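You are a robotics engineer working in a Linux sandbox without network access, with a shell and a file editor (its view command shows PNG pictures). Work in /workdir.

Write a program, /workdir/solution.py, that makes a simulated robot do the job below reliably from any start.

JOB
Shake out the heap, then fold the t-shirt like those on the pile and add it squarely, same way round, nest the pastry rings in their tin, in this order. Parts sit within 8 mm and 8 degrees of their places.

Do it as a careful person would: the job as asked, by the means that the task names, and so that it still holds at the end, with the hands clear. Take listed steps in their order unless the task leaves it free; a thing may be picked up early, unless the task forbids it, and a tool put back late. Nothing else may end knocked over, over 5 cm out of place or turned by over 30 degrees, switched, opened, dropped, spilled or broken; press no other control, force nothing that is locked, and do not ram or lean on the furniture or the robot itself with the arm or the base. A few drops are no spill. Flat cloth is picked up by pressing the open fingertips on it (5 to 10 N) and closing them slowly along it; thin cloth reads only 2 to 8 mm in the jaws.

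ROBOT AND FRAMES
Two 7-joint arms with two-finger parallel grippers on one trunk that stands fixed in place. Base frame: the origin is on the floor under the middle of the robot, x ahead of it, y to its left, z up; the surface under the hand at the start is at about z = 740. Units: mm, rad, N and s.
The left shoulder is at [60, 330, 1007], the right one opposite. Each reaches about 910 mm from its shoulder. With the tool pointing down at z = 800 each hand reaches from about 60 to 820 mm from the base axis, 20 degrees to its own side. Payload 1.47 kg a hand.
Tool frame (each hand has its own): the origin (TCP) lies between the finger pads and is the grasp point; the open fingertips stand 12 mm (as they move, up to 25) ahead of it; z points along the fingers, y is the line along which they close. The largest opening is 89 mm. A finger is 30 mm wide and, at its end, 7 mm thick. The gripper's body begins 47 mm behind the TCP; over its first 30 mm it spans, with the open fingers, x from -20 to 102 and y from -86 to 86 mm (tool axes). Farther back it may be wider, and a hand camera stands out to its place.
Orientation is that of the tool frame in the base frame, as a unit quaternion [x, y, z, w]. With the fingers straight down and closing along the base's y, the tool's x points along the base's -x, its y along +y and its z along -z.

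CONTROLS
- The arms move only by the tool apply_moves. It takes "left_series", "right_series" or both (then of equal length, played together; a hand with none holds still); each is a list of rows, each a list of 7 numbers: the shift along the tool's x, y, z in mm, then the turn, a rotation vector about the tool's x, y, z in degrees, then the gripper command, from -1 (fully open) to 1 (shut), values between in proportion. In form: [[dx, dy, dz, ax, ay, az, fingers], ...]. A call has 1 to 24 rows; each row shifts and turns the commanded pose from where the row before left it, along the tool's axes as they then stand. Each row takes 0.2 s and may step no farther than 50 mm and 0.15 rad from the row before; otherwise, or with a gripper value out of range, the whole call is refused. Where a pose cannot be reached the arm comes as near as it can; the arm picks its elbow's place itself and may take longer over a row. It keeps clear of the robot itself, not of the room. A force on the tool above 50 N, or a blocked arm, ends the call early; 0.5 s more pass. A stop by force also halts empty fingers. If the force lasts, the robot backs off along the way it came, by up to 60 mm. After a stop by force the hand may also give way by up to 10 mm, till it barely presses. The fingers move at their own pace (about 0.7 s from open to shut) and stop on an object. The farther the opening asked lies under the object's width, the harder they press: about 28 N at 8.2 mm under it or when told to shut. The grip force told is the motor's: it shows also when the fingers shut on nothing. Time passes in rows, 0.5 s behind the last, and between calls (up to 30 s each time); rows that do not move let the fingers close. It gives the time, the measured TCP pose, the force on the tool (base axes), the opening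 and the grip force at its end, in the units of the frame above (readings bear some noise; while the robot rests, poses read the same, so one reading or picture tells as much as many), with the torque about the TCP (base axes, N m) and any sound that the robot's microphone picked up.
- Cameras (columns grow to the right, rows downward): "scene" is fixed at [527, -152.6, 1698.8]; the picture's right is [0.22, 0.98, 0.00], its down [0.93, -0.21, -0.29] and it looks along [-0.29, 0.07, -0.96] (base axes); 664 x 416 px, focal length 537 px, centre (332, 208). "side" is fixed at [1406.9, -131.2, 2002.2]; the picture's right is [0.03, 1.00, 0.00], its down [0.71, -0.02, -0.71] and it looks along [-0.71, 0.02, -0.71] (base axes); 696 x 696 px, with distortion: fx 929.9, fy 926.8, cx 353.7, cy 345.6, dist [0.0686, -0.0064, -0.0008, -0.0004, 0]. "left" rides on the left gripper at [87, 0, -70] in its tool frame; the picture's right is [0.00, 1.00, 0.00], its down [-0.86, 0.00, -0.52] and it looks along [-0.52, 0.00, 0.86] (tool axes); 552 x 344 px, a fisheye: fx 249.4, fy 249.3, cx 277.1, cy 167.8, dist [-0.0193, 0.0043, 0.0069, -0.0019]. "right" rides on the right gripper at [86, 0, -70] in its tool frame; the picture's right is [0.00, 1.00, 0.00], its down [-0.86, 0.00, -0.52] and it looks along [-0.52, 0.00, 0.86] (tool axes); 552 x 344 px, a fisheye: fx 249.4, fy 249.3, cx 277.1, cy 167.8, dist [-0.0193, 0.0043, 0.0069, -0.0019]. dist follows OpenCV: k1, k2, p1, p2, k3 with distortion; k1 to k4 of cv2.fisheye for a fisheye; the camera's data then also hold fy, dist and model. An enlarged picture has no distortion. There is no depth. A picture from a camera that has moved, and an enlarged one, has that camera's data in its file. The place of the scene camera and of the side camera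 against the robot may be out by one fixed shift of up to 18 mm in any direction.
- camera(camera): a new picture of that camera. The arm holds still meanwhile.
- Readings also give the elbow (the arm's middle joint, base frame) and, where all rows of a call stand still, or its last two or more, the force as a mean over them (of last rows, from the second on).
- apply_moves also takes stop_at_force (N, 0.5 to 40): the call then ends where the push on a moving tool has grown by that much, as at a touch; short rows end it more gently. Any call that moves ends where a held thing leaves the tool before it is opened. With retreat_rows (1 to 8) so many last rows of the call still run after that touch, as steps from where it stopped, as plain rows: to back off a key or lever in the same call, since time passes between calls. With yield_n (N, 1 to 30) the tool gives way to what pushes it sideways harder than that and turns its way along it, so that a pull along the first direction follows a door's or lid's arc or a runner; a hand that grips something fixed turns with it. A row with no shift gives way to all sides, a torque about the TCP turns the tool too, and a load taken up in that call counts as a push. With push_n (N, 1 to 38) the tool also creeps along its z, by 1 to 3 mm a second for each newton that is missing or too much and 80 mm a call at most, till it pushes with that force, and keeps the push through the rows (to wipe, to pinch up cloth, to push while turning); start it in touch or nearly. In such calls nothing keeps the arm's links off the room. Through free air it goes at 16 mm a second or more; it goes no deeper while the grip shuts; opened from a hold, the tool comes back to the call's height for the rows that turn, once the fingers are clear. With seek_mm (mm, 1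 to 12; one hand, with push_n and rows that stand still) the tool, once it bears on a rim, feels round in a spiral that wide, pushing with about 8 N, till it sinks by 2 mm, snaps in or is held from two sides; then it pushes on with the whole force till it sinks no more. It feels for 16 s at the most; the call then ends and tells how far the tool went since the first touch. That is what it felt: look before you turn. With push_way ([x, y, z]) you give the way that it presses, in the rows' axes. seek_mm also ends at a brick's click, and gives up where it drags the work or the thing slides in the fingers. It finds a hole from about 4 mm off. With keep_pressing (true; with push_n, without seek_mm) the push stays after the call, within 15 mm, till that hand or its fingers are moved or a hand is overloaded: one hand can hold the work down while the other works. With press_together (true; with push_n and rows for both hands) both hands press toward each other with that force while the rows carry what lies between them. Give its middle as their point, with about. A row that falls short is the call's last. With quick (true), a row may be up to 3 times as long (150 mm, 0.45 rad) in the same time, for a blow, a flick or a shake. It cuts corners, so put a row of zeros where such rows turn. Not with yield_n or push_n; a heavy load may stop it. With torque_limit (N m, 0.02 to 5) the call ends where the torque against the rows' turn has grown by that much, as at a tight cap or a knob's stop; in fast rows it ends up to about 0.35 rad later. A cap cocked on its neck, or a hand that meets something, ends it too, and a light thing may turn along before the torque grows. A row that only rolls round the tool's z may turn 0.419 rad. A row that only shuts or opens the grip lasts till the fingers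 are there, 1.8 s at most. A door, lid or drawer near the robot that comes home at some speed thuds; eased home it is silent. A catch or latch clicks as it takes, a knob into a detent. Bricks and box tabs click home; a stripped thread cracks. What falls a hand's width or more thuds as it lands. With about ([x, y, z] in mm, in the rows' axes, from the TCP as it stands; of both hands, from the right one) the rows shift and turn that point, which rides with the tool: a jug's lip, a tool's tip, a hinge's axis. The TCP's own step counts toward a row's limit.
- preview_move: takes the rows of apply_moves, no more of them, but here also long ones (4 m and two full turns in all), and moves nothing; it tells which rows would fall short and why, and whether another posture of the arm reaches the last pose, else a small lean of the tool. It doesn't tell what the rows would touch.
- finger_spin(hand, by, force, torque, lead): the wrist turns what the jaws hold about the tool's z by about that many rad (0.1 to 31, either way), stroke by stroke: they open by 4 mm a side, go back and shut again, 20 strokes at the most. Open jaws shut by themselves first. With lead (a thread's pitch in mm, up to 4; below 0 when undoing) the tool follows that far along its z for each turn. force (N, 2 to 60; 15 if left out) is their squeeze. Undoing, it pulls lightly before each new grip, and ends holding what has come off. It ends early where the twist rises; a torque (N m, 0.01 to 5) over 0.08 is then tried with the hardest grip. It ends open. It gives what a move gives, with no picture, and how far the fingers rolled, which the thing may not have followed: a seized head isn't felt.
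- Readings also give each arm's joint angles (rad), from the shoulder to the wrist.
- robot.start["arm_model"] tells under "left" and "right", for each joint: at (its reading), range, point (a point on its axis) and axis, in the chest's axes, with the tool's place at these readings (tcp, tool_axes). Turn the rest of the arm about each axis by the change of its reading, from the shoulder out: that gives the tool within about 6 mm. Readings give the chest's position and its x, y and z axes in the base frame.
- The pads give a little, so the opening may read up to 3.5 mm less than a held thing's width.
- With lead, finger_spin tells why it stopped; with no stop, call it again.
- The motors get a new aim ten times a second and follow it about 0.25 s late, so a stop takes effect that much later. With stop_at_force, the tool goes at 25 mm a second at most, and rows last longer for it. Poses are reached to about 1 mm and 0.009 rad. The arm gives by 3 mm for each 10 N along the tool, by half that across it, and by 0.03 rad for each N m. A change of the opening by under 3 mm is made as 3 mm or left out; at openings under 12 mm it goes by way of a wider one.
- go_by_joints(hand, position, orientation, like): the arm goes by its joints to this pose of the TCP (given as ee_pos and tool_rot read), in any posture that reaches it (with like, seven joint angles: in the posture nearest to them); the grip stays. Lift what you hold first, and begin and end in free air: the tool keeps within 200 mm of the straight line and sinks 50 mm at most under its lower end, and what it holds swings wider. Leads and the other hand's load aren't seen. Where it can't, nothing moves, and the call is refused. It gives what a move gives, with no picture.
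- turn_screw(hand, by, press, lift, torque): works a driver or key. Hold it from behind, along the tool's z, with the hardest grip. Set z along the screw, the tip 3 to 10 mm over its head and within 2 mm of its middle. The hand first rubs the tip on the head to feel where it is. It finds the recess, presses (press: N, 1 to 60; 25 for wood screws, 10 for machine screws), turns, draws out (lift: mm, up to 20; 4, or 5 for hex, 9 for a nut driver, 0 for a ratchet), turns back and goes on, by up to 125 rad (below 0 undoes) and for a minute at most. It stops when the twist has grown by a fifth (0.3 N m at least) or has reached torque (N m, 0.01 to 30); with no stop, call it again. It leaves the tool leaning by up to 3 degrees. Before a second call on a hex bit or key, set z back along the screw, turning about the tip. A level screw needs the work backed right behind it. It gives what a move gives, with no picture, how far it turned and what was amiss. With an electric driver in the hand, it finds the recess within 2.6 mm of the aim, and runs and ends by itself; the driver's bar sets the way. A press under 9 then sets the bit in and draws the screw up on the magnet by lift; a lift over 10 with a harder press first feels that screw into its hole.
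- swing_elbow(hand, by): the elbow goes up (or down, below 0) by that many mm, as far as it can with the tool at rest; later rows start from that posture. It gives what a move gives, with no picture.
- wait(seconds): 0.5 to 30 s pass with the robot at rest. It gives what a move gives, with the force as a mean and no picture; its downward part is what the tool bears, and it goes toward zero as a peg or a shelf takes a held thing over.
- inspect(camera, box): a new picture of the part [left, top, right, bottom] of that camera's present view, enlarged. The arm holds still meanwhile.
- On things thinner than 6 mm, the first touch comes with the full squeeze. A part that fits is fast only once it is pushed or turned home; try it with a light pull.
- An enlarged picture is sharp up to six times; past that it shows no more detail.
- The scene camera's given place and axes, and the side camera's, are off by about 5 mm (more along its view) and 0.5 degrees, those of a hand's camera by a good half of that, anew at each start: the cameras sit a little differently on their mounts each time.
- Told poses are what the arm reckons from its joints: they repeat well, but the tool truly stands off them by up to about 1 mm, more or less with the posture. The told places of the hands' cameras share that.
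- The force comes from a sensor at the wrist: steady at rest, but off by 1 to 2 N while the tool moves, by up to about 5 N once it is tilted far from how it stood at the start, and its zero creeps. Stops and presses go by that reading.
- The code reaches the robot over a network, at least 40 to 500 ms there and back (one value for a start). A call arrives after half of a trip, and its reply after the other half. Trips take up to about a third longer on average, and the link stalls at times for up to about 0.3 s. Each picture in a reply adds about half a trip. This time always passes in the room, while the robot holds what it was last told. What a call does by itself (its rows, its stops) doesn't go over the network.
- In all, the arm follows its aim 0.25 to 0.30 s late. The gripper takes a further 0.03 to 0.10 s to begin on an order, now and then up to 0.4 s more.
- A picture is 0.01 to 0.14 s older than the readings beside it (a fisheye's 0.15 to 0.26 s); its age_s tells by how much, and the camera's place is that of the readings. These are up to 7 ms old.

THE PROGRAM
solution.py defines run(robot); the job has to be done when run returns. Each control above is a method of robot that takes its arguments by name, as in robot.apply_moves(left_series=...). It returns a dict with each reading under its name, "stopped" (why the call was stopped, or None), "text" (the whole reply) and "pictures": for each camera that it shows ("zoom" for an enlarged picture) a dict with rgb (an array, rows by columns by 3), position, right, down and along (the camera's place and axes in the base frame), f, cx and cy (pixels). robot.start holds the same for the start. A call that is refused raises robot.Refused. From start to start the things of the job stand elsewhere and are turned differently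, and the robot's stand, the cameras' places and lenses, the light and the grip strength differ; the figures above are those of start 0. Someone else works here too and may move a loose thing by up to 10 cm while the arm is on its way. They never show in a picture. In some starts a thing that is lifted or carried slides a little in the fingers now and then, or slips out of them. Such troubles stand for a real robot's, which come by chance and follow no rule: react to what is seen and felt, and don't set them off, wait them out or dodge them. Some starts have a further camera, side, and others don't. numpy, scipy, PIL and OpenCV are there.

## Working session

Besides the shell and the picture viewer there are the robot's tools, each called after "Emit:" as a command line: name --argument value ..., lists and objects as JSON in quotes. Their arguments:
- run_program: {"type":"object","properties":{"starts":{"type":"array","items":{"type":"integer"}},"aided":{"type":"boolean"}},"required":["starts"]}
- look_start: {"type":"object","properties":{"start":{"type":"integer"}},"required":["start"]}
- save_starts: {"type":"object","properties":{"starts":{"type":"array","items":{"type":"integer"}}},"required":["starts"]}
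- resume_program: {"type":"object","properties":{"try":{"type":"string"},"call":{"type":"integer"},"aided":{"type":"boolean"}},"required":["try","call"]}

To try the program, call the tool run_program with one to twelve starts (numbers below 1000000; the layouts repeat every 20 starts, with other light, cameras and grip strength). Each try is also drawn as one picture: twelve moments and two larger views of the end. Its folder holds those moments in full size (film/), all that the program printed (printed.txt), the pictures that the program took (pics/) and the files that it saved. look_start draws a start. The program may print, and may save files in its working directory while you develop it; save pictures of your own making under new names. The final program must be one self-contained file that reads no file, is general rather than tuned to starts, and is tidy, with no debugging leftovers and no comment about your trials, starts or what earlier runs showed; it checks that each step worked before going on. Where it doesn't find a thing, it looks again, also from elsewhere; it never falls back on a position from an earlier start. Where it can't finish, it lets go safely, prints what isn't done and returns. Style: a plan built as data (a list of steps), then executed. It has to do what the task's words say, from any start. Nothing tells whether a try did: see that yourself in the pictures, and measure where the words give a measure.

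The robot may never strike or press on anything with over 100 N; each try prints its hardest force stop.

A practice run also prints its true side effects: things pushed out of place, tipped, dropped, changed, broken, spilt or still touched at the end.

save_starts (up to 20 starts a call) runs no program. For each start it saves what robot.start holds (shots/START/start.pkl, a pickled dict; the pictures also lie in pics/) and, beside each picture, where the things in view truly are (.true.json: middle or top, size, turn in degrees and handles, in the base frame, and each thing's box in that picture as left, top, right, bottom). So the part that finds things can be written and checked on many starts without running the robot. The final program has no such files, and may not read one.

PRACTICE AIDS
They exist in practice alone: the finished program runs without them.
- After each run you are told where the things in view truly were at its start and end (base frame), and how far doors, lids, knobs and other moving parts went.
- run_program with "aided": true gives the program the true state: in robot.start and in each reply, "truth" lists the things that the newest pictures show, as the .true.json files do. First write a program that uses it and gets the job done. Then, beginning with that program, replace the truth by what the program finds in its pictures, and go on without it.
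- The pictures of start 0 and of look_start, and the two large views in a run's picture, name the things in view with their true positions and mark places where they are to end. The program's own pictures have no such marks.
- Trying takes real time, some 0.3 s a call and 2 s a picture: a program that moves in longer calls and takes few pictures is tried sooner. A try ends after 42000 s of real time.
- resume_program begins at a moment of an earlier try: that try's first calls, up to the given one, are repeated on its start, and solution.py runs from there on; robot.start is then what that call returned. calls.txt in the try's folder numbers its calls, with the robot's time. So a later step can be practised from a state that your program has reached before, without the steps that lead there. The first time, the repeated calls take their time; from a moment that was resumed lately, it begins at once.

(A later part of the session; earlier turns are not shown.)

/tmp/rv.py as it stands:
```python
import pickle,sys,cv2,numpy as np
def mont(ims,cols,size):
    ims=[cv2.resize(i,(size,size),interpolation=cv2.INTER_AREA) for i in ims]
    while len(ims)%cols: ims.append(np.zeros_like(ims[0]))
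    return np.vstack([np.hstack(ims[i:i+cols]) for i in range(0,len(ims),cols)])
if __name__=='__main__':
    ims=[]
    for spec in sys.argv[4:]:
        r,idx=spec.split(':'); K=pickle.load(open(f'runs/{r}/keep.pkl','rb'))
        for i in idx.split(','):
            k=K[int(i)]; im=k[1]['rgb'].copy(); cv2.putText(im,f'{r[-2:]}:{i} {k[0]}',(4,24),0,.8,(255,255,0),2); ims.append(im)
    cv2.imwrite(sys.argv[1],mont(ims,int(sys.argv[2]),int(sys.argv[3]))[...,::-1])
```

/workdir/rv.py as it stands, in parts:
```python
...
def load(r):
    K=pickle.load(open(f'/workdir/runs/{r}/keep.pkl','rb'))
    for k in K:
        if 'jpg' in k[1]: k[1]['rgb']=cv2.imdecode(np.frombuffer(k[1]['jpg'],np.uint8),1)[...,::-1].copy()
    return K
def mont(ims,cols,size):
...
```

View /tmp/m.png

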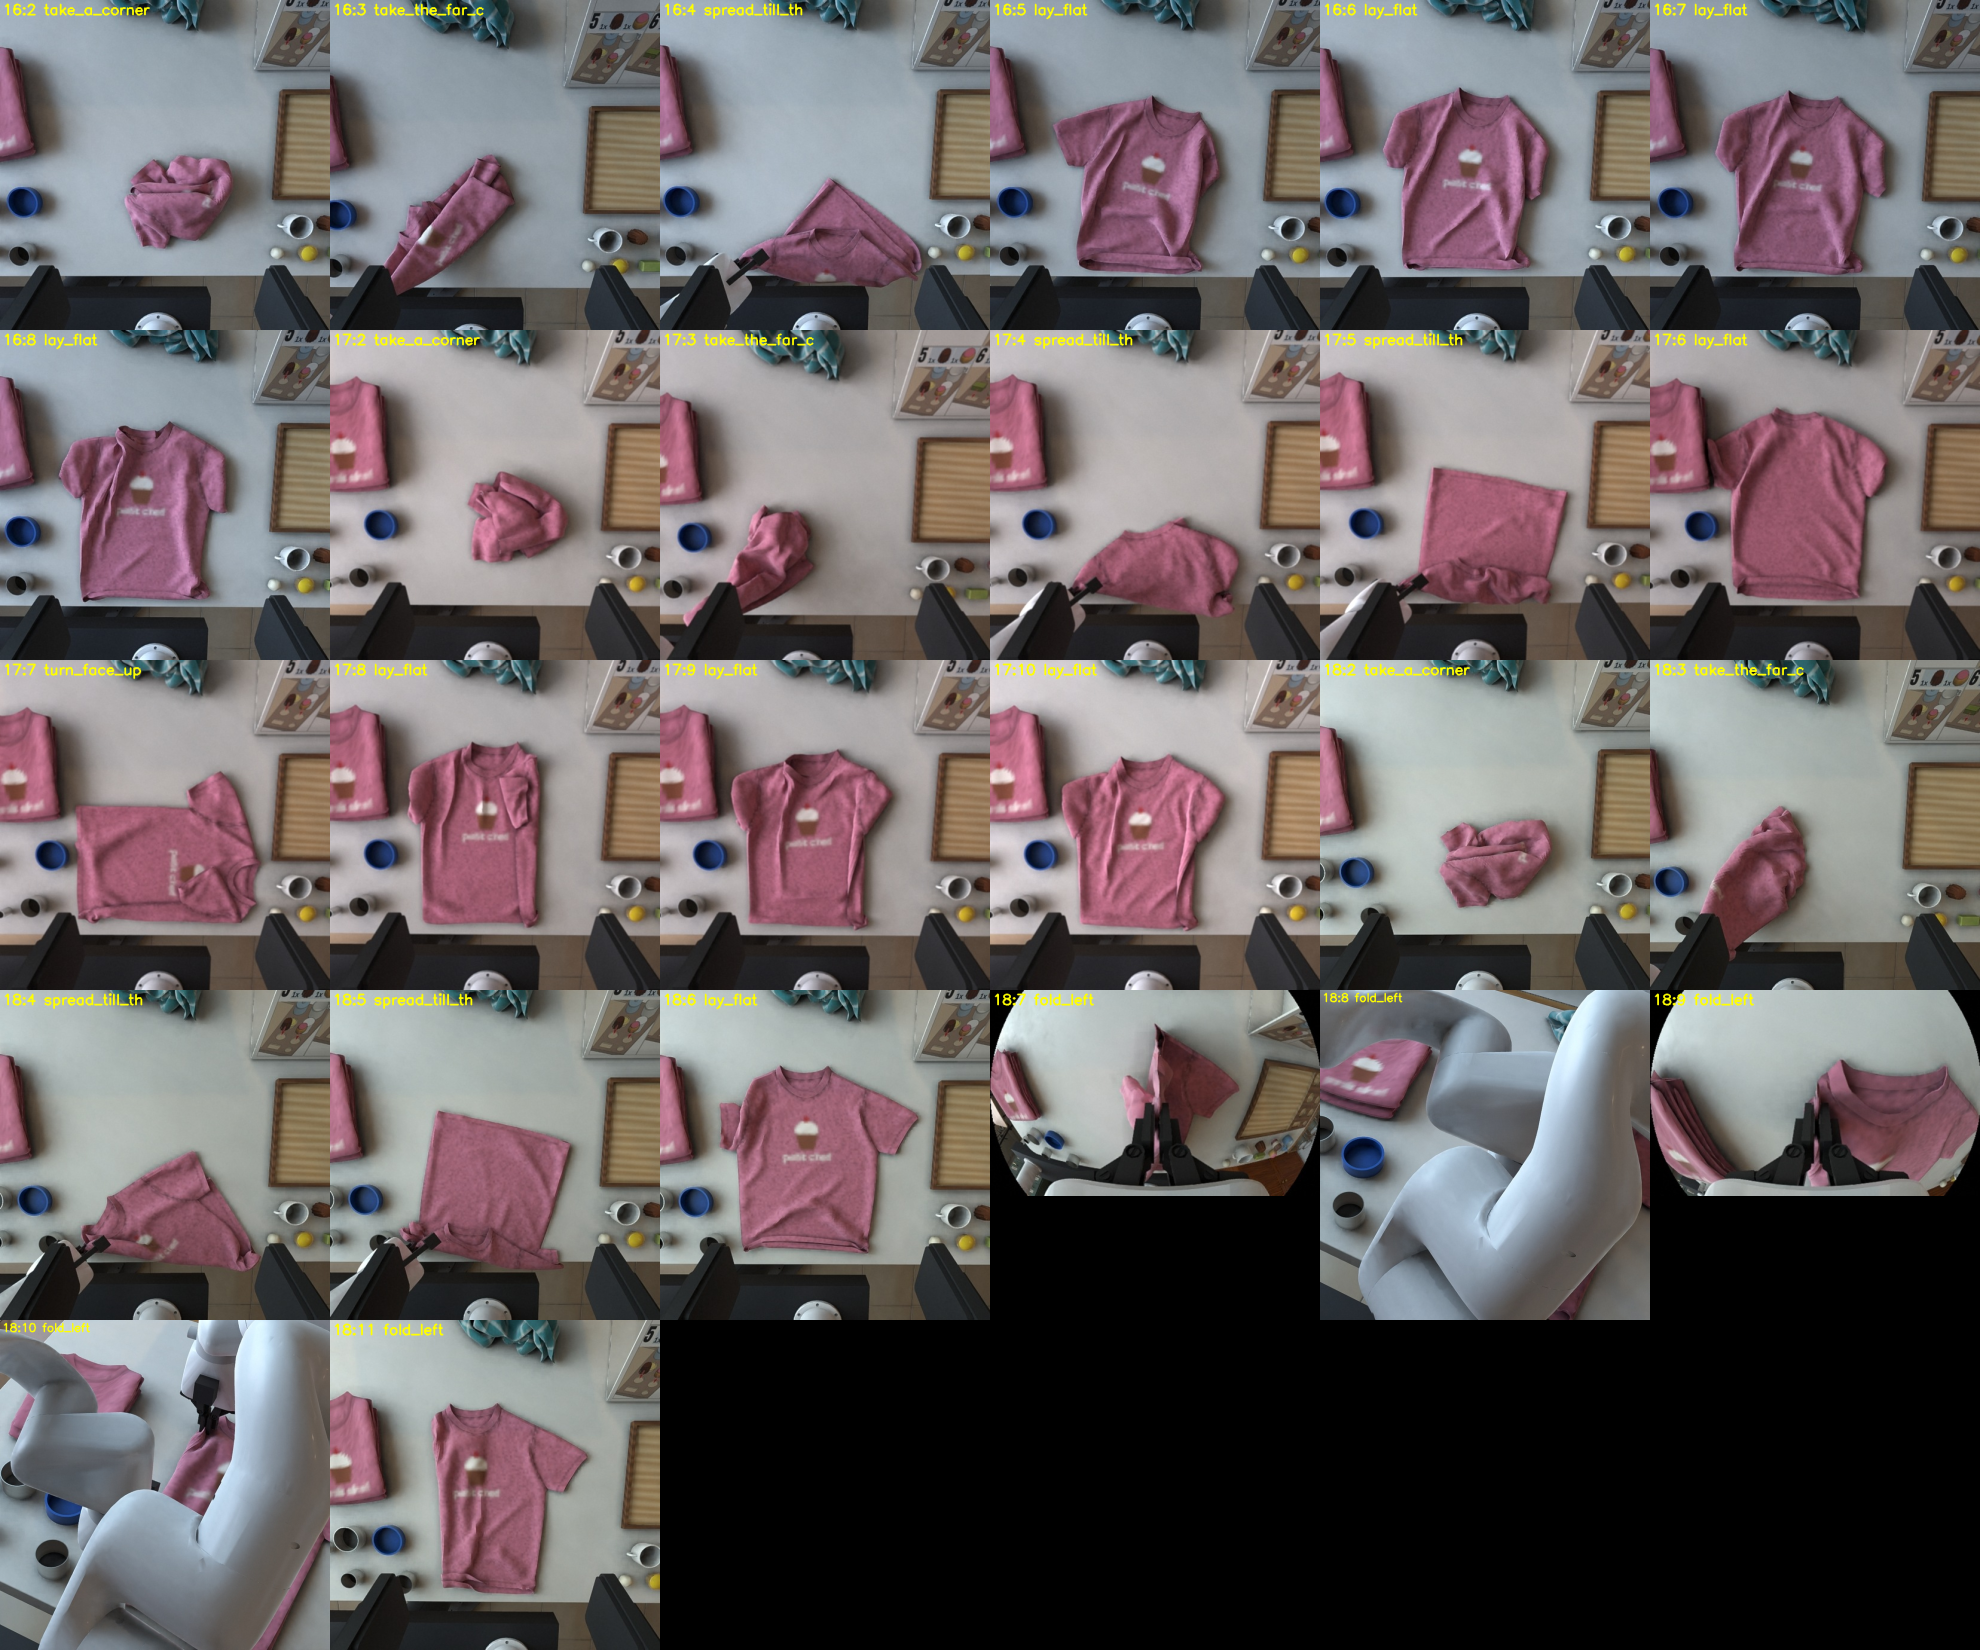

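View /tmp/m2.png

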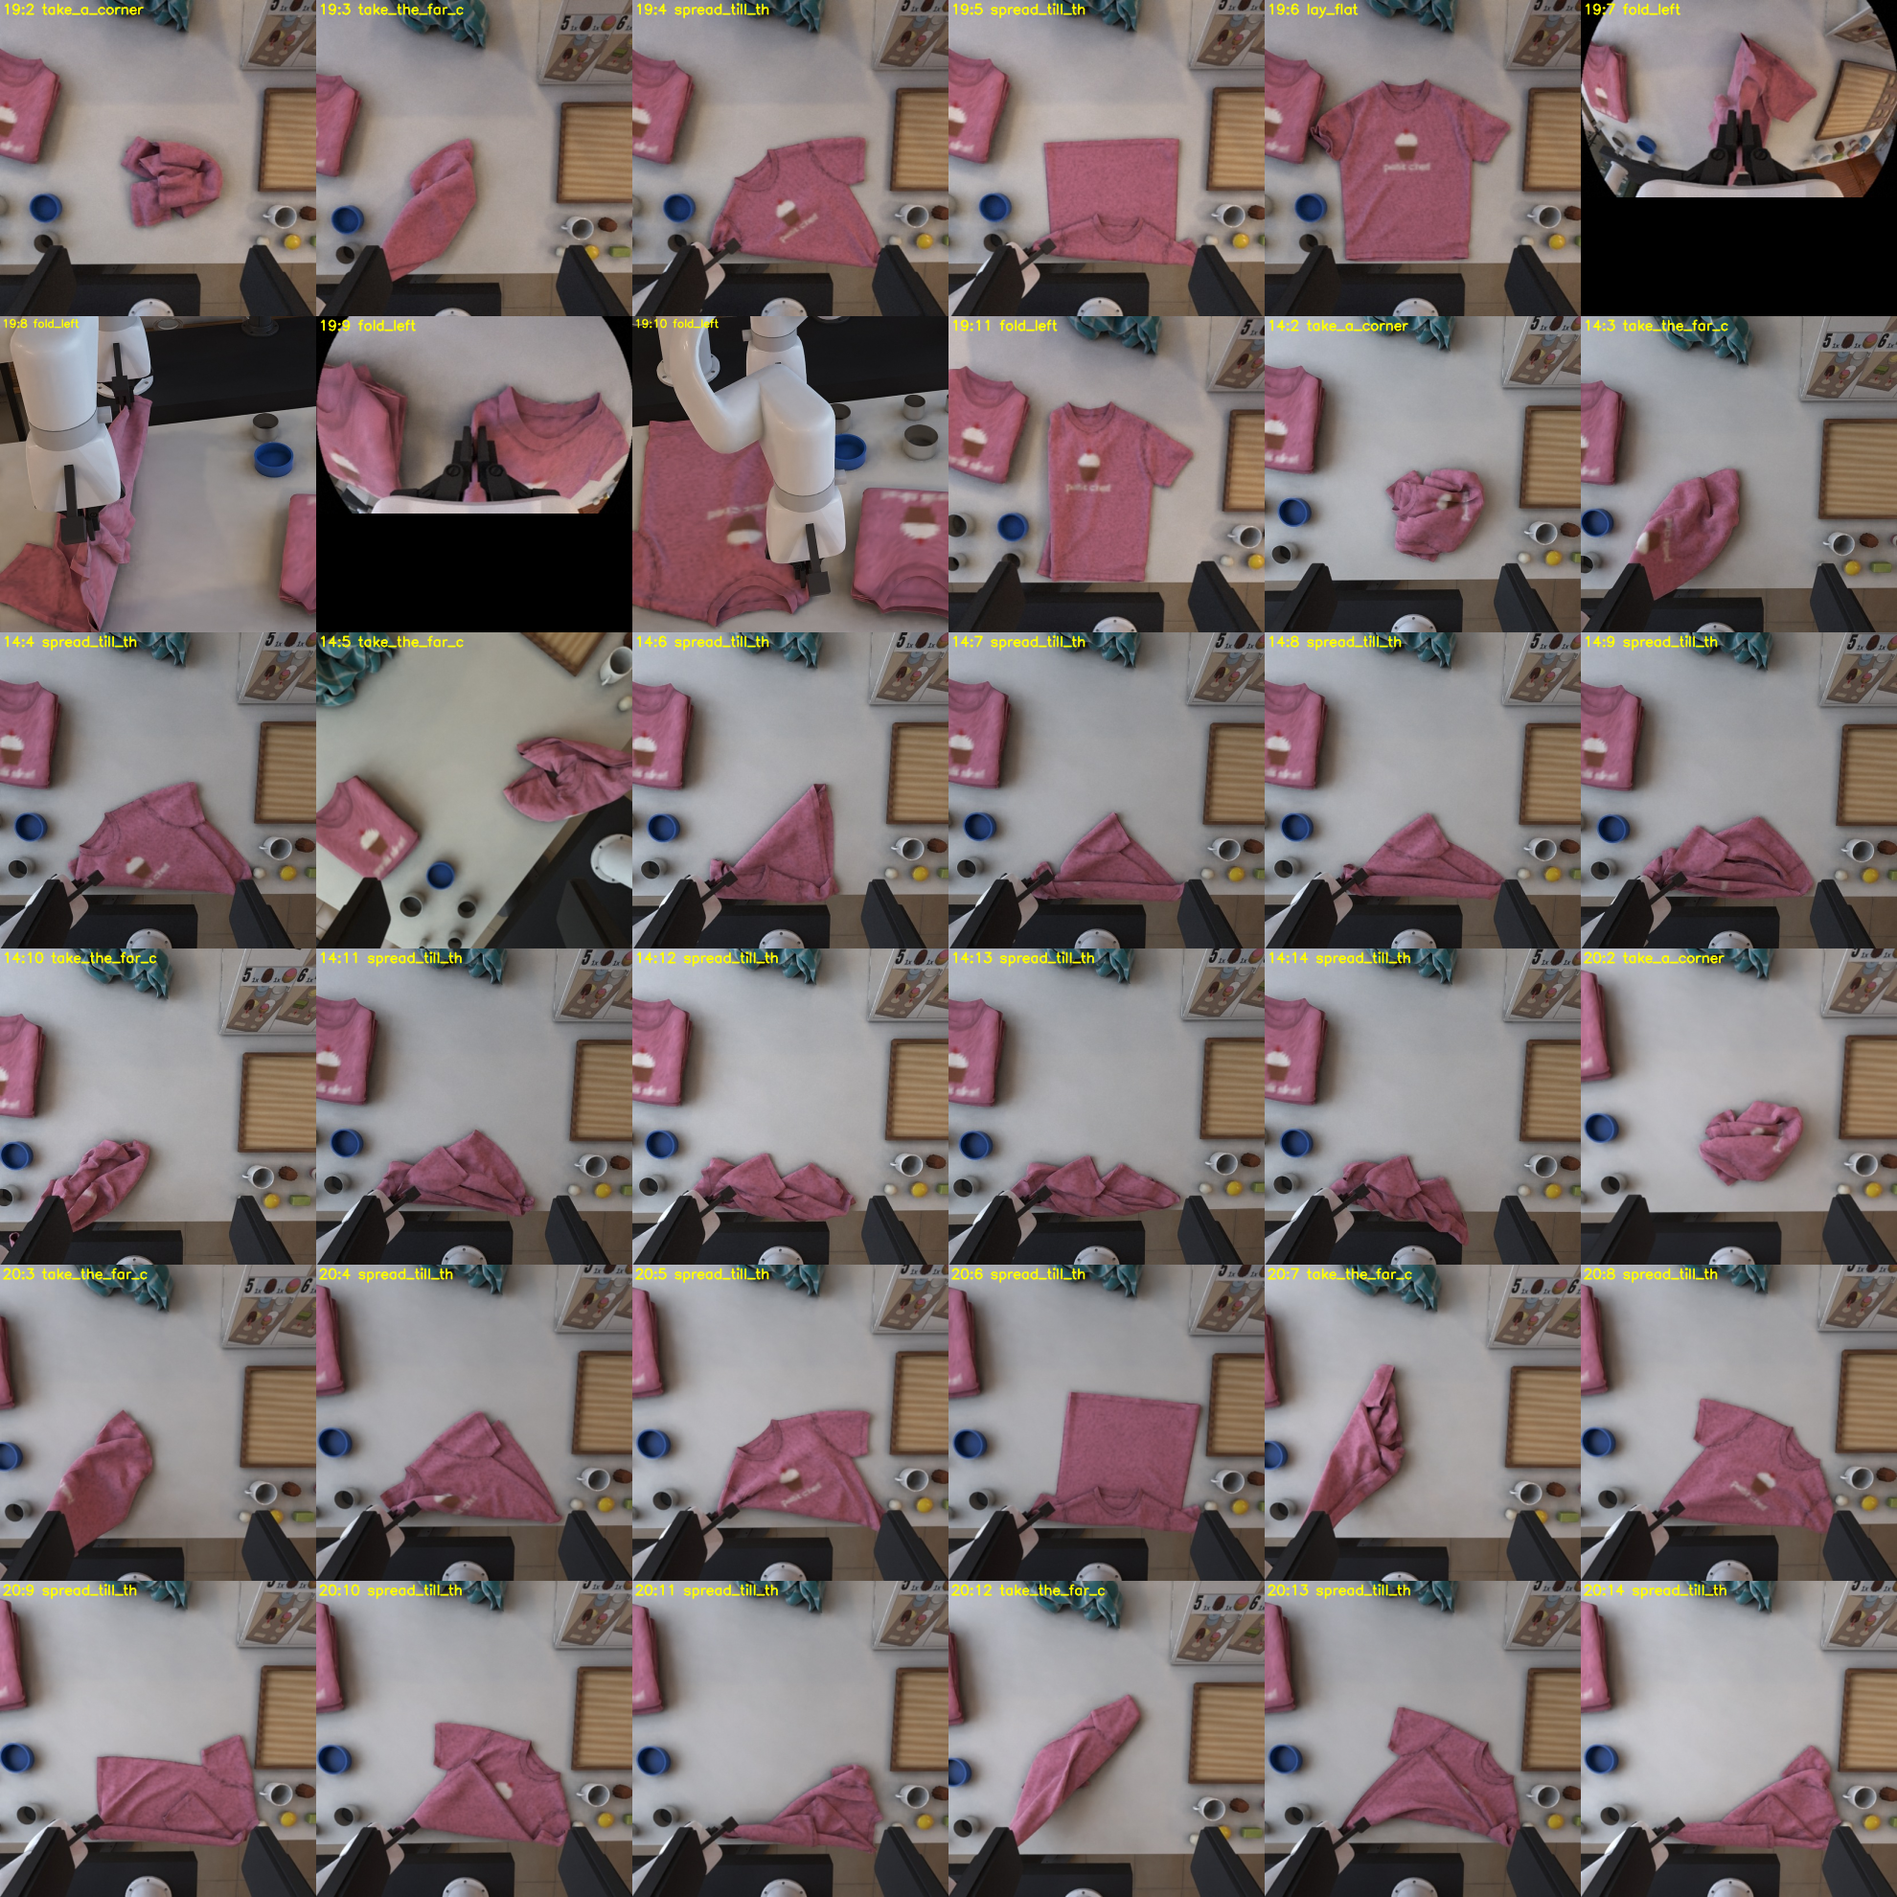

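```bash
cd /workdir; f(){ grep -v -e truth -e KEEP runs/011_start$1/log.txt | cut -c1-420 | sed -e 's/{.quick.: True}//' -e "s/{'camera.*//" ; }; f 19 | sed -n '/STEP lay_flat/,$p'; echo; f 18 | sed -n '/STEP fold_right/,$p'; echo; f 20 | sed -n '/STEP lay_flat/,/STEP take_a/p'
```

```text
STEP lay_flat call 30 t 79.8
#31 apply_moves 43s t=82.7  
     left 6 [511.2, -216.1, 773.4] F [0.5, 0.4, 0.1] open 34.7 q [0.8, 1.1, 0.3, 0.9, -0.3, 1.2, -0.5]
     right 6 [521.7, -496.5, 773.3] F [0.1, 0.2, 0.3] open 33.6 q [-0.9, 0.4, 0.5, 2.2, -0.4, 0.6, 1.5]
#32 apply_moves 130s t=86.2 {'push_n': 8} 
     left 13 [510.5, -219.8, 766.9] F [0.3, 1.2, 7.4] open 5.3 q [0.8, 1.2, 0.3, 0.8, -0.3, 1.2, -0.6]
     right 13 [522.5, -497.2, 767.7] F [-0.8, 0.6, 7.2] open 3.6 q [-0.9, 0.5, 0.5, 2.1, -0.4, 0.6, 1.5]
#33 apply_moves 163s t=91.4  
     left 17 [726.6, -171.0, 1173.9] F [0.4, -0.1, -0.9] open 4.8 q [0.5, 0.8, 0.3, 0.7, -0.3, 0.7, -0.8]
     right 17 [720.6, -459.1, 1175.6] F [-0.1, 0.3, -0.2] open 3.6 q [-0.6, 0.5, 0.7, 0.9, -0.4, 1.4, 1.6]
#34 apply_moves 144s t=95.8 {} 
     left 14 [262.6, -164.4, 773.9] F [0.1, 0.3, 0.2] open 4.8 q [0.8, 0.5, 0.4, 2.0, -0.3, 0.7, -0.2]
     right 14 [260.1, -444.6, 770.0] F [0.1, -0.1, 1.8] open 3.6 q [-0.9, -0.4, 0.5, 3.1, 0.5, 0.4, 0.7]
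#35 apply_moves 72s t=100.4  
     left 13 [329.9, 18.7, 1049.9] F [0.4, -0.1, 0.1] open 32.5 q [0.5, -0.2, 0.3, 2.0, 0.1, 1.3, -0.2]
     right 13 [406.7, -352.1, 1200.2] F [0.0, 0.1, 0.3] open 88.8 q [-0.5, -0.7, 0.2, 2.1, 0.3, 1.4, -0.3]
#36 inspect 3s t=100.4 
  shirt ([667.0, -308.0], 0.2) 428.1 span 435.0
STEP turn_face_up call 36 t 100.4
  shirt ([667.0, -308.0], 0.2) 428.1 span 435.0
STEP fold_left call 36 t 100.4
#37 apply_moves 7s t=102.4  
     left 4 [262.7, -112.1, 850.9] F [0.1, -0.3, 0.4] open 32.5 q [0.7, 0.2, 0.5, 2.1, -0.2, 0.8, 1.3]
     right 4 [620.0, -213.3, 902.5] F [0.1, 0.9, 1.4] open 88.8 q [-0.4, 0.5, 0.7, 1.7, -0.4, 1.1, 0.4]
#38 apply_moves 41s t=104.6  
     left 3 [263.0, -220.2, 771.4] F [0.2, 0.1, -0.1] open 42.3 q [0.9, 0.7, 0.4, 1.7, -0.3, 0.8, 1.4]
     right 3 [617.5, -217.0, 770.5] F [0.0, 0.2, 0.1] open 42.3 q [-0.3, 0.7, 0.6, 1.8, -0.5, 0.8, 0.5]
#39 apply_moves 154s t=108.5 {'push_n': 8} 
     left 15 [264.2, -223.6, 767.1] F [-0.3, 1.2, 8.9] open 4.5 q [0.9, 0.7, 0.4, 1.7, -0.3, 0.8, 1.4]
     right 15 [621.8, -215.9, 768.4] F [-0.6, -0.2, 7.7] open 3.9 q [-0.3, 0.7, 0.6, 1.8, -0.5, 0.8, 0.5]
#40 apply_moves 85s t=110.9 {} 
     left 8 [272.6, -323.5, 858.0] F [1.3, -0.6, 0.1] open 4.5 q [1.1, 0.9, 0.4, 1.0, -0.3, 1.3, 1.4]
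     right 8 [619.0, -379.1, 917.1] F [-0.1, 0.6, -0.1] open 3.9 q [-0.7, 0.4, 0.7, 1.7, -0.3, 1.1, 0.1]
#41 camera 8s t=110.9 
#42 inspect 12s t=110.9 
#43 apply_moves 128s t=115.1 {} 
     left 10 [262.4, -176.1, 772.7] F [0.7, -0.3, 1.4] open 4.5 q [0.8, 0.6, 0.4, 1.9, -0.3, 0.7, 1.4]
     right 10 [618.1, -187.0, 772.5] F [-0.1, 0.0, 1.5] open 3.9 q [-0.3, 0.7, 0.6, 1.8, -0.5, 0.8, 0.6]
#44 camera 11s t=115.1 
#45 inspect 15s t=115.1 
#46 apply_moves 80s t=120.4  
     left 12 [329.6, 20.4, 1049.8] F [0.4, 0.3, 0.3] open 28.0 q [0.5, -0.2, 0.3, 2.1, 0.1, 1.3, -0.2]
     right 12 [415.5, -307.7, 1204.0] F [0.2, 0.1, 0.4] open 88.5 q [-0.7, -0.7, 0.4, 2.0, 0.4, 1.4, -0.3]
#47 inspect 3s t=120.4 
  shirt ([666.0, -267.0], np.float64(-2.8)) 440.7 span 435.0
STEP fold_right call 47 t 120.4
#48 apply_moves 9s t=123.0  
     left 3 [246.1, -224.5, 850.8] F [0.3, 0.1, -0.5] open 28.0 q [0.9, 0.5, 0.4, 1.7, -0.3, 1.0, 1.4]
     right 3 [612.3, -358.4, 898.4] F [0.0, 0.3, 0.1] open 88.5 q [-0.7, 0.4, 0.7, 1.8, -0.3, 1.0, 0.2]
#49 apply_moves 13s t=125.8  
     left 3 [244.8, -294.8, 827.9] F [0.5, 0.4, 0.2] open 42.0 q [1.0, 0.8, 0.4, 1.3, -0.3, 1.1, 1.4]
     right 3 [614.1, -356.4, 817.1] F [0.0, 0.0, 0.3] open 41.7 q [-0.4, 0.5, 0.4, 1.9, -0.3, 0.8, 0.2]
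     text: left hand out of reach, approached as far as the arm can: row 1 (row 1: the arm would meet the other arm; short by 42.0 mm and 0.0 rad) | left joints allow a turn about the tool's z of: [4.712, -0.175] | right joints allow a turn about the tool's z of: [3.491, -0.175]
  shirt ([666.0, -267.0], np.float64(-2.8)) 440.7 span 435.0

STEP fold_right call 47 t 121.8
#48 apply_moves 7s t=124.0  
     left 3 [277.5, -247.3, 851.7] F [0.5, 0.4, 0.5] open 28.2 q [1.0, 0.6, 0.3, 1.5, -0.2, 1.0, 1.4]
     right 3 [639.4, -353.9, 902.8] F [0.2, -0.2, -0.2] open 89.0 q [-0.6, 0.5, 0.7, 1.7, -0.4, 1.1, 0.2]
#49 apply_moves 9s t=126.7  
     left 3 [275.8, -303.4, 832.8] F [0.5, -0.2, 0.1] open 35.8 q [1.1, 0.8, 0.3, 1.3, -0.3, 1.1, 1.4]
     right 3 [640.4, -353.1, 815.6] F [0.5, -0.2, 0.2] open 35.8 q [-0.3, 0.6, 0.3, 1.7, -0.2, 0.9, 0.1]
     text: left hand out of reach, approached as far as the arm can: row 1 (row 1: the arm would meet the other arm; short by 56.0 mm and 0.087 rad) | left joints allow a turn about the tool's z of: [4.712, -0.175] | right joints allow a turn about the tool's z of: [3.491, -0.175]
  shirt ([685.0, -260.0], np.float64(1.4)) 433.3 span 400.4

STEP lay_flat call 37 t 104.2
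#38 apply_moves 52s t=107.6  
     left 7 [554.2, -267.8, 774.8] F [0.2, -0.1, 0.3] open 34.9 q [0.6, 1.3, 0.6, 0.8, -0.2, 0.8, -0.9]
     right 7 [521.3, -551.2, 771.2] F [-0.3, 0.1, 0.4] open 34.0 q [-2.6, -0.9, 2.0, 2.0, 1.0, 1.0, 0.6]
#39 apply_moves 109s t=111.1 {'push_n': 8} 
     left 14 [550.7, -279.7, 770.8] F [-1.4, 0.7, 8.3] open 4.4 q [0.6, 1.3, 0.6, 0.8, -0.2, 0.8, -0.9]
     right 14 [523.2, -553.2, 766.6] F [-1.0, 1.3, 7.8] open 6.5 q [-2.6, -0.9, 2.0, 2.0, 1.0, 1.0, 0.6]
#40 apply_moves 134s t=115.5  
     left 17 [727.0, -181.0, 1171.8] F [0.0, -0.4, 0.2] open 3.6 q [0.5, 0.9, 0.4, 0.6, -0.4, 0.7, -0.8]
     right 17 [721.9, -450.5, 1175.1] F [-0.1, 0.0, 0.6] open 3.2 q [-2.7, -0.8, 1.8, 0.9, 0.9, 1.5, 1.1]
#41 apply_moves 132s t=119.5 {} 
     left 14 [266.2, -172.2, 771.6] F [0.9, -0.6, 2.3] open 4.1 q [0.7, 0.6, 0.5, 1.9, -0.4, 0.7, -0.1]
     right 14 [275.9, -440.1, 785.7] F [-0.2, 0.4, 0.1] open 3.2 q [-3.0, 0.5, 2.3, 3.0, -0.7, 0.6, 1.6]
     text: right hand out of reach, approached as far as the arm can: row 14 (row 14: the arm would meet the robot's body; short by 24.0 mm and 0.0 rad) | left joints allow a turn about the tool's z of: [3.316, -4.014] | right joints allow a turn about the tool's z of: [1.571, 0.0]
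  shirt None 0.0 span 435.0
STEP take_a_corner call 41 t 119.5
```

```bash
cd /workdir; python3 rv.py /tmp/m.png 2 828 011_start15:19,21,23,25,20,26; f(){ grep -v -e truth -e KEEP runs/011_start$1/log.txt | cut -c1-420 | sed -e 's/{.quick.: True}//' -e "s/{'camera.*//" | grep -v -e camera -e inspect ; }; f 15 | sed -n '/STEP fold_left/,$p' | grep -A2 -e push_n -e shirt| cut -c1-150; python3 - <<'E'
import rv
K=rv.load('011_start15')
for i in (7,12,17,19,21,23,25,27):
    t=K[i][2]['pink t-shirt']; print(i,t['own_corners'],t['neck'],t['lies_open'])
E
```

```text
#49 apply_moves 282s t=160.3 {'push_n': 8} 
     left 13 [282.3, -216.4, 766.7] F [-0.3, 0.6, 8.2] open 6.5 q [1.1, 0.7, 0.1, 1.7, -0.1, 0.8, 1.2]
     right 13 [596.4, -221.4, 768.1] F [-1.2, -2.1, 7.7] open 5.6 q [-0.0, 0.6, 0.2, 1.9, -0.2, 0.7, 0.4]
--
  shirt ([654.0, -274.0], np.float64(-5.6)) 408.3 span 372.1
STEP fold_right call 57 t 170.7
#58 apply_moves 4s t=172.6  
--
#60 apply_moves 286s t=182.6 {'push_n': 8} 
     left 13 [263.6, -326.9, 767.3] F [0.4, -0.3, 8.2] open 2.7 q [1.2, 1.0, 0.1, 1.1, -0.1, 1.0, 1.2]
     right 13 [600.0, -361.1, 767.0] F [-1.2, 0.1, 8.0] open 6.5 q [-0.2, 0.5, 0.1, 2.0, -0.1, 0.7, 0.1]
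--
  shirt ([651.0, -281.0], np.float64(-7.5)) 405.8 span 372.1
STEP fold_onto_pile call 68 t 194.5
#69 apply_moves 7s t=196.2  
--
#73 apply_moves 433s t=209.9 {'push_n': 8} 
     left 16 [429.7, -186.9, 768.2] F [-0.6, 0.4, 8.2] open 6.0 q [1.0, 0.7, -0.1, 1.6, 0.3, 0.7, 2.1]
     right 16 [413.8, -319.3, 768.7] F [-0.6, 0.3, 8.5] open 7.1 q [-0.5, 0.1, 0.5, 2.7, 0.4, 0.4, 1.4]
--
  shirt ([651.0, -281.0], np.float64(-7.5)) 405.8 span 372.1
7 [[283.0, -149.0, 767.0], [278.0, -434.0, 747.0], [573.0, -511.0, 748.0], [570.0, -165.0, 749.0]] [626.0, -274.0, 742.0] 0.76
12 [[287.0, -130.0, 771.0], [282.0, -379.0, 748.0], [567.0, -472.0, 747.0], [574.0, -219.0, 741.0]] [634.0, -262.0, 758.0] 0.66
17 [[286.0, -135.0, 771.0], [298.0, -309.0, 742.0], [592.0, -275.0, 744.0], [574.0, -219.0, 741.0]] [634.0, -263.0, 747.0] 0.48
19 [[375.0, -133.0, 864.0], [392.0, -351.0, 894.0], [417.0, -282.0, 832.0], [412.0, -188.0, 877.0]] [430.0, -231.0, 799.0] 0.15
21 [[701.0, 136.0, 844.0], [752.0, -60.0, 874.0], [767.0, 8.0, 813.0], [748.0, 105.0, 859.0]] [769.0, 70.0, 780.0] 0.15
23 [[651.0, 134.0, 765.0], [658.0, -70.0, 794.0], [718.0, 3.0, 783.0], [678.0, 99.0, 787.0]] [756.0, 59.0, 746.0] 0.23
25 [[650.0, 133.0, 762.0], [635.0, -64.0, 764.0], [711.0, -3.0, 792.0], [668.0, 100.0, 785.0]] [757.0, 67.0, 781.0] 0.33
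27 [[650.0, 133.0, 762.0], [634.0, -65.0, 764.0], [713.0, -3.0, 791.0], [668.0, 100.0, 785.0]] [758.0, 66.0, 783.0] 0.33
```

View /tmp/m.png

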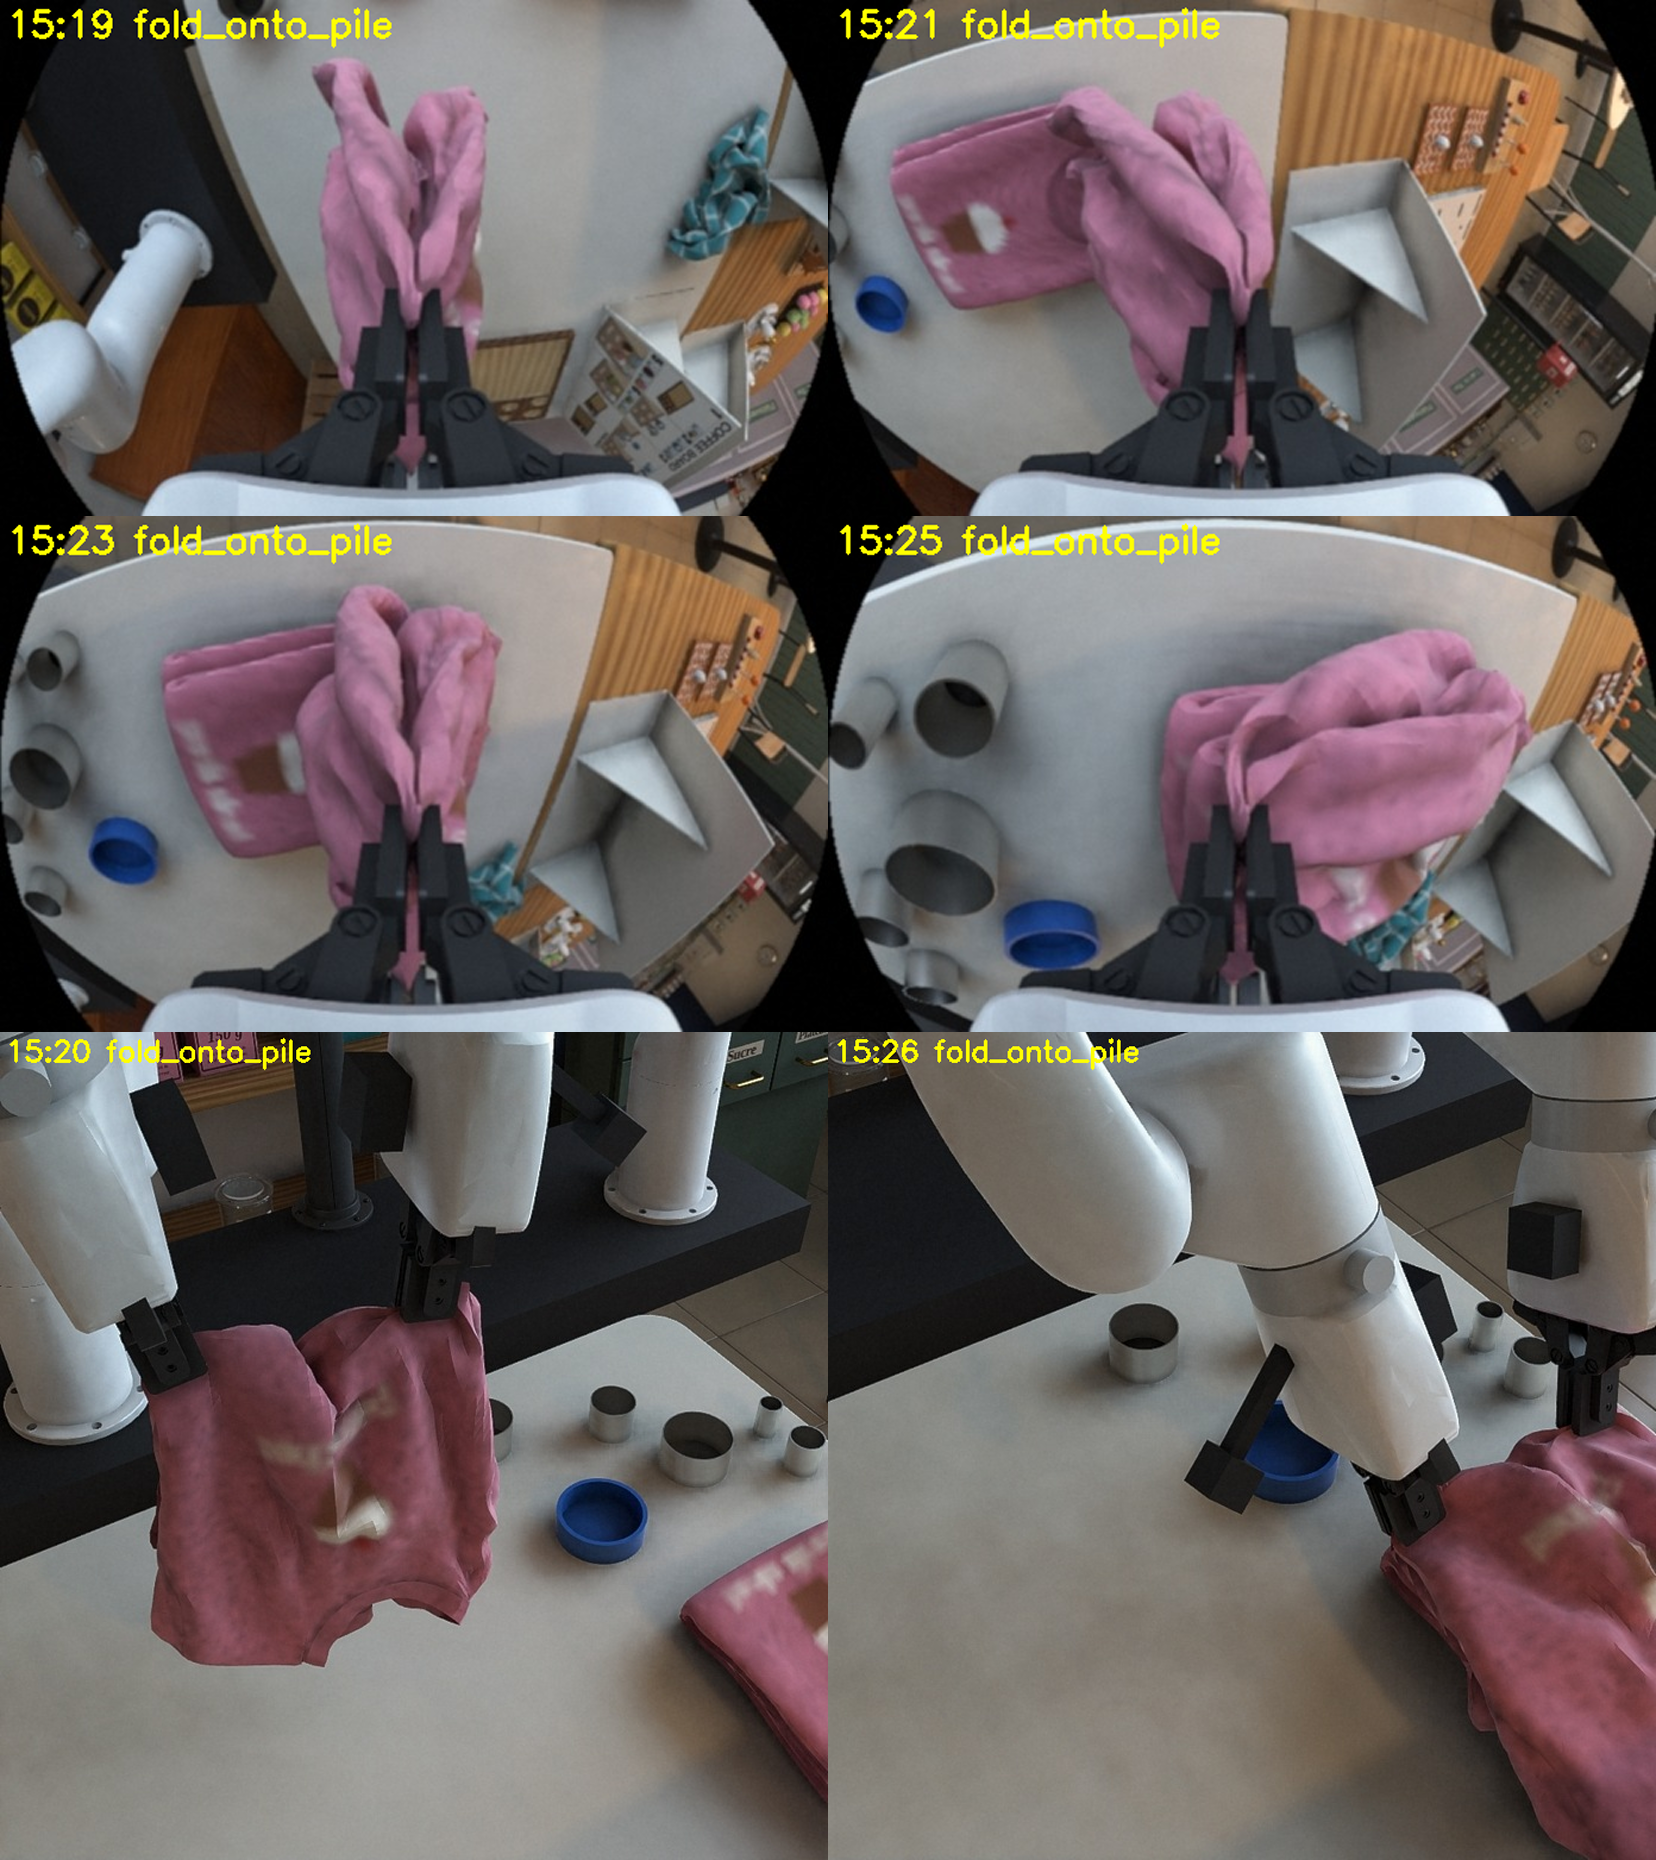

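```bash
cd /workdir; python3 - <<'E'
import rv, numpy as np
for s in (18,19):
    K=rv.load(f'011_start{s}')
    for i in (6,7,9,11):
        t=K[i][2]['pink t-shirt']; print(s,i,np.array(t['own_corners']).astype(int).tolist(),t['neck'],t['lies_open'])
E
grep -v -e truth -e KEEP runs/011_start18/log.txt | sed -n '/STEP fold_left/,/STEP fold_right/p' | grep -e ' left' -e ' right' | cut -c1-90; grep -n -i "lean\|445" exp009.py | head -30; python3 - <<'E'
import sys; sys.path.insert(0,'/workdir')
import rv,cv2
a=rv.load('011_start19'); b=rv.load('011_start18')
ims=[a[6][1]['rgb'][110:480,80:450],a[11][1]['rgb'][110:480,100:470],a[8][1]['rgb'],b[6][1]['rgb'][110:480,80:450],b[11][1]['rgb'][110:480,100:470],a[10][1]['rgb']]
cv2.imwrite('/tmp/m.png',rv.mont(ims,3,640)[...,::-1])
E
```

```text
18 6 [[263, -153, 759], [270, -453, 753], [580, -550, 746], [594, -130, 749]] [664.0, -303.0, 742.0] 0.89
18 7 [[284, -281, 783], [271, -426, 758], [583, -541, 746], [605, -330, 770]] [674.0, -375.0, 821.0] 0.41
18 9 [[280, -174, 741], [258, -391, 758], [582, -499, 746], [604, -250, 747]] [670.0, -249.0, 742.0] 0.71
18 11 [[280, -180, 741], [258, -390, 758], [582, -499, 746], [604, -250, 747]] [670.0, -251.0, 742.0] 0.72
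19 6 [[237, -153, 756], [239, -466, 755], [571, -551, 745], [546, -109, 762]] [655.0, -307.0, 742.0] 0.97
19 7 [[254, -276, 820], [253, -438, 755], [571, -545, 745], [561, -345, 779]] [657.0, -398.0, 818.0] 0.44
19 9 [[247, -127, 747], [228, -404, 755], [558, -509, 745], [540, -282, 746]] [651.0, -266.0, 742.0] 0.77
19 11 [[251, -126, 750], [229, -404, 755], [558, -509, 745], [539, -283, 746]] [650.0, -270.0, 742.0] 0.78
     left 4 [287.6, -107.4, 851.4] F [-0.1, -0.6, -0.1] open 31.7 q [0.7, 0.2, 0.4, 2.1, -
     right 4 [636.1, -210.8, 903.1] F [0.7, 0.9, 0.6] open 89.0 q [-0.3, 0.6, 0.7, 1.6, -0
     left 3 [287.4, -215.6, 770.7] F [0.4, -0.3, 0.8] open 35.5 q [0.9, 0.7, 0.3, 1.7, -0.
     right 3 [634.4, -213.5, 769.1] F [0.2, 0.1, 0.4] open 35.5 q [-0.3, 0.7, 0.5, 1.7, -0
     left 13 [288.0, -218.5, 768.6] F [0.2, 0.5, 7.7] open 6.1 q [0.9, 0.7, 0.3, 1.7, -0.3
     right 13 [637.3, -211.3, 767.5] F [-0.1, -0.1, 7.3] open 3.5 q [-0.3, 0.7, 0.5, 1.7, 
     left 8 [295.5, -318.4, 858.9] F [0.0, 0.1, 0.3] open 6.1 q [1.1, 0.9, 0.3, 1.0, -0.3,
     right 8 [633.7, -376.4, 916.0] F [0.3, -0.6, -0.5] open 3.5 q [-0.6, 0.5, 0.6, 1.7, -
     left 10 [288.3, -176.3, 774.7] F [1.0, -1.0, 3.8] open 6.1 q [0.9, 0.6, 0.3, 1.9, -0.
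     right 10 [635.6, -178.6, 772.0] F [-0.2, 0.0, 0.0] open 3.5 q [-0.2, 0.7, 0.5, 1.7, -
     left 11 [328.8, 19.9, 1048.5] F [0.4, 0.3, 0.4] open 28.2 q [0.6, -0.2, 0.2, 2.1, 0.1
     right 11 [429.7, -304.6, 1201.6] F [0.7, -0.2, -0.1] open 89.0 q [-0.6, -0.7, 0.4, 2.
10:    def tip(xy, z, spin, lean): return to(at(xy, z) - TIP * tool_frame(spin, lean).apply(UP), spin, lean, 10)
15:        lean = ln * unit(sp)
20:               ('UR2', (262, -230), 900, (655, -265), 900), ('OR1', (250, -445), 765, (655, -520), 765), ('OR2', (250, -390), 810, (655, -400), 900),
23:            ok = a.move({L: tip(pl, zl, sp, lean), R: tip(pr, zr, 0, (0, 0))})
24:            log(name, ok, 'missL', length(a.place(L) - tip(pl, zl, sp, lean)[:3]), 'missR', length(a.place(R) - tip(pr, zr, 0, (0, 0))[:3]), a.read['right_elbow'])
```

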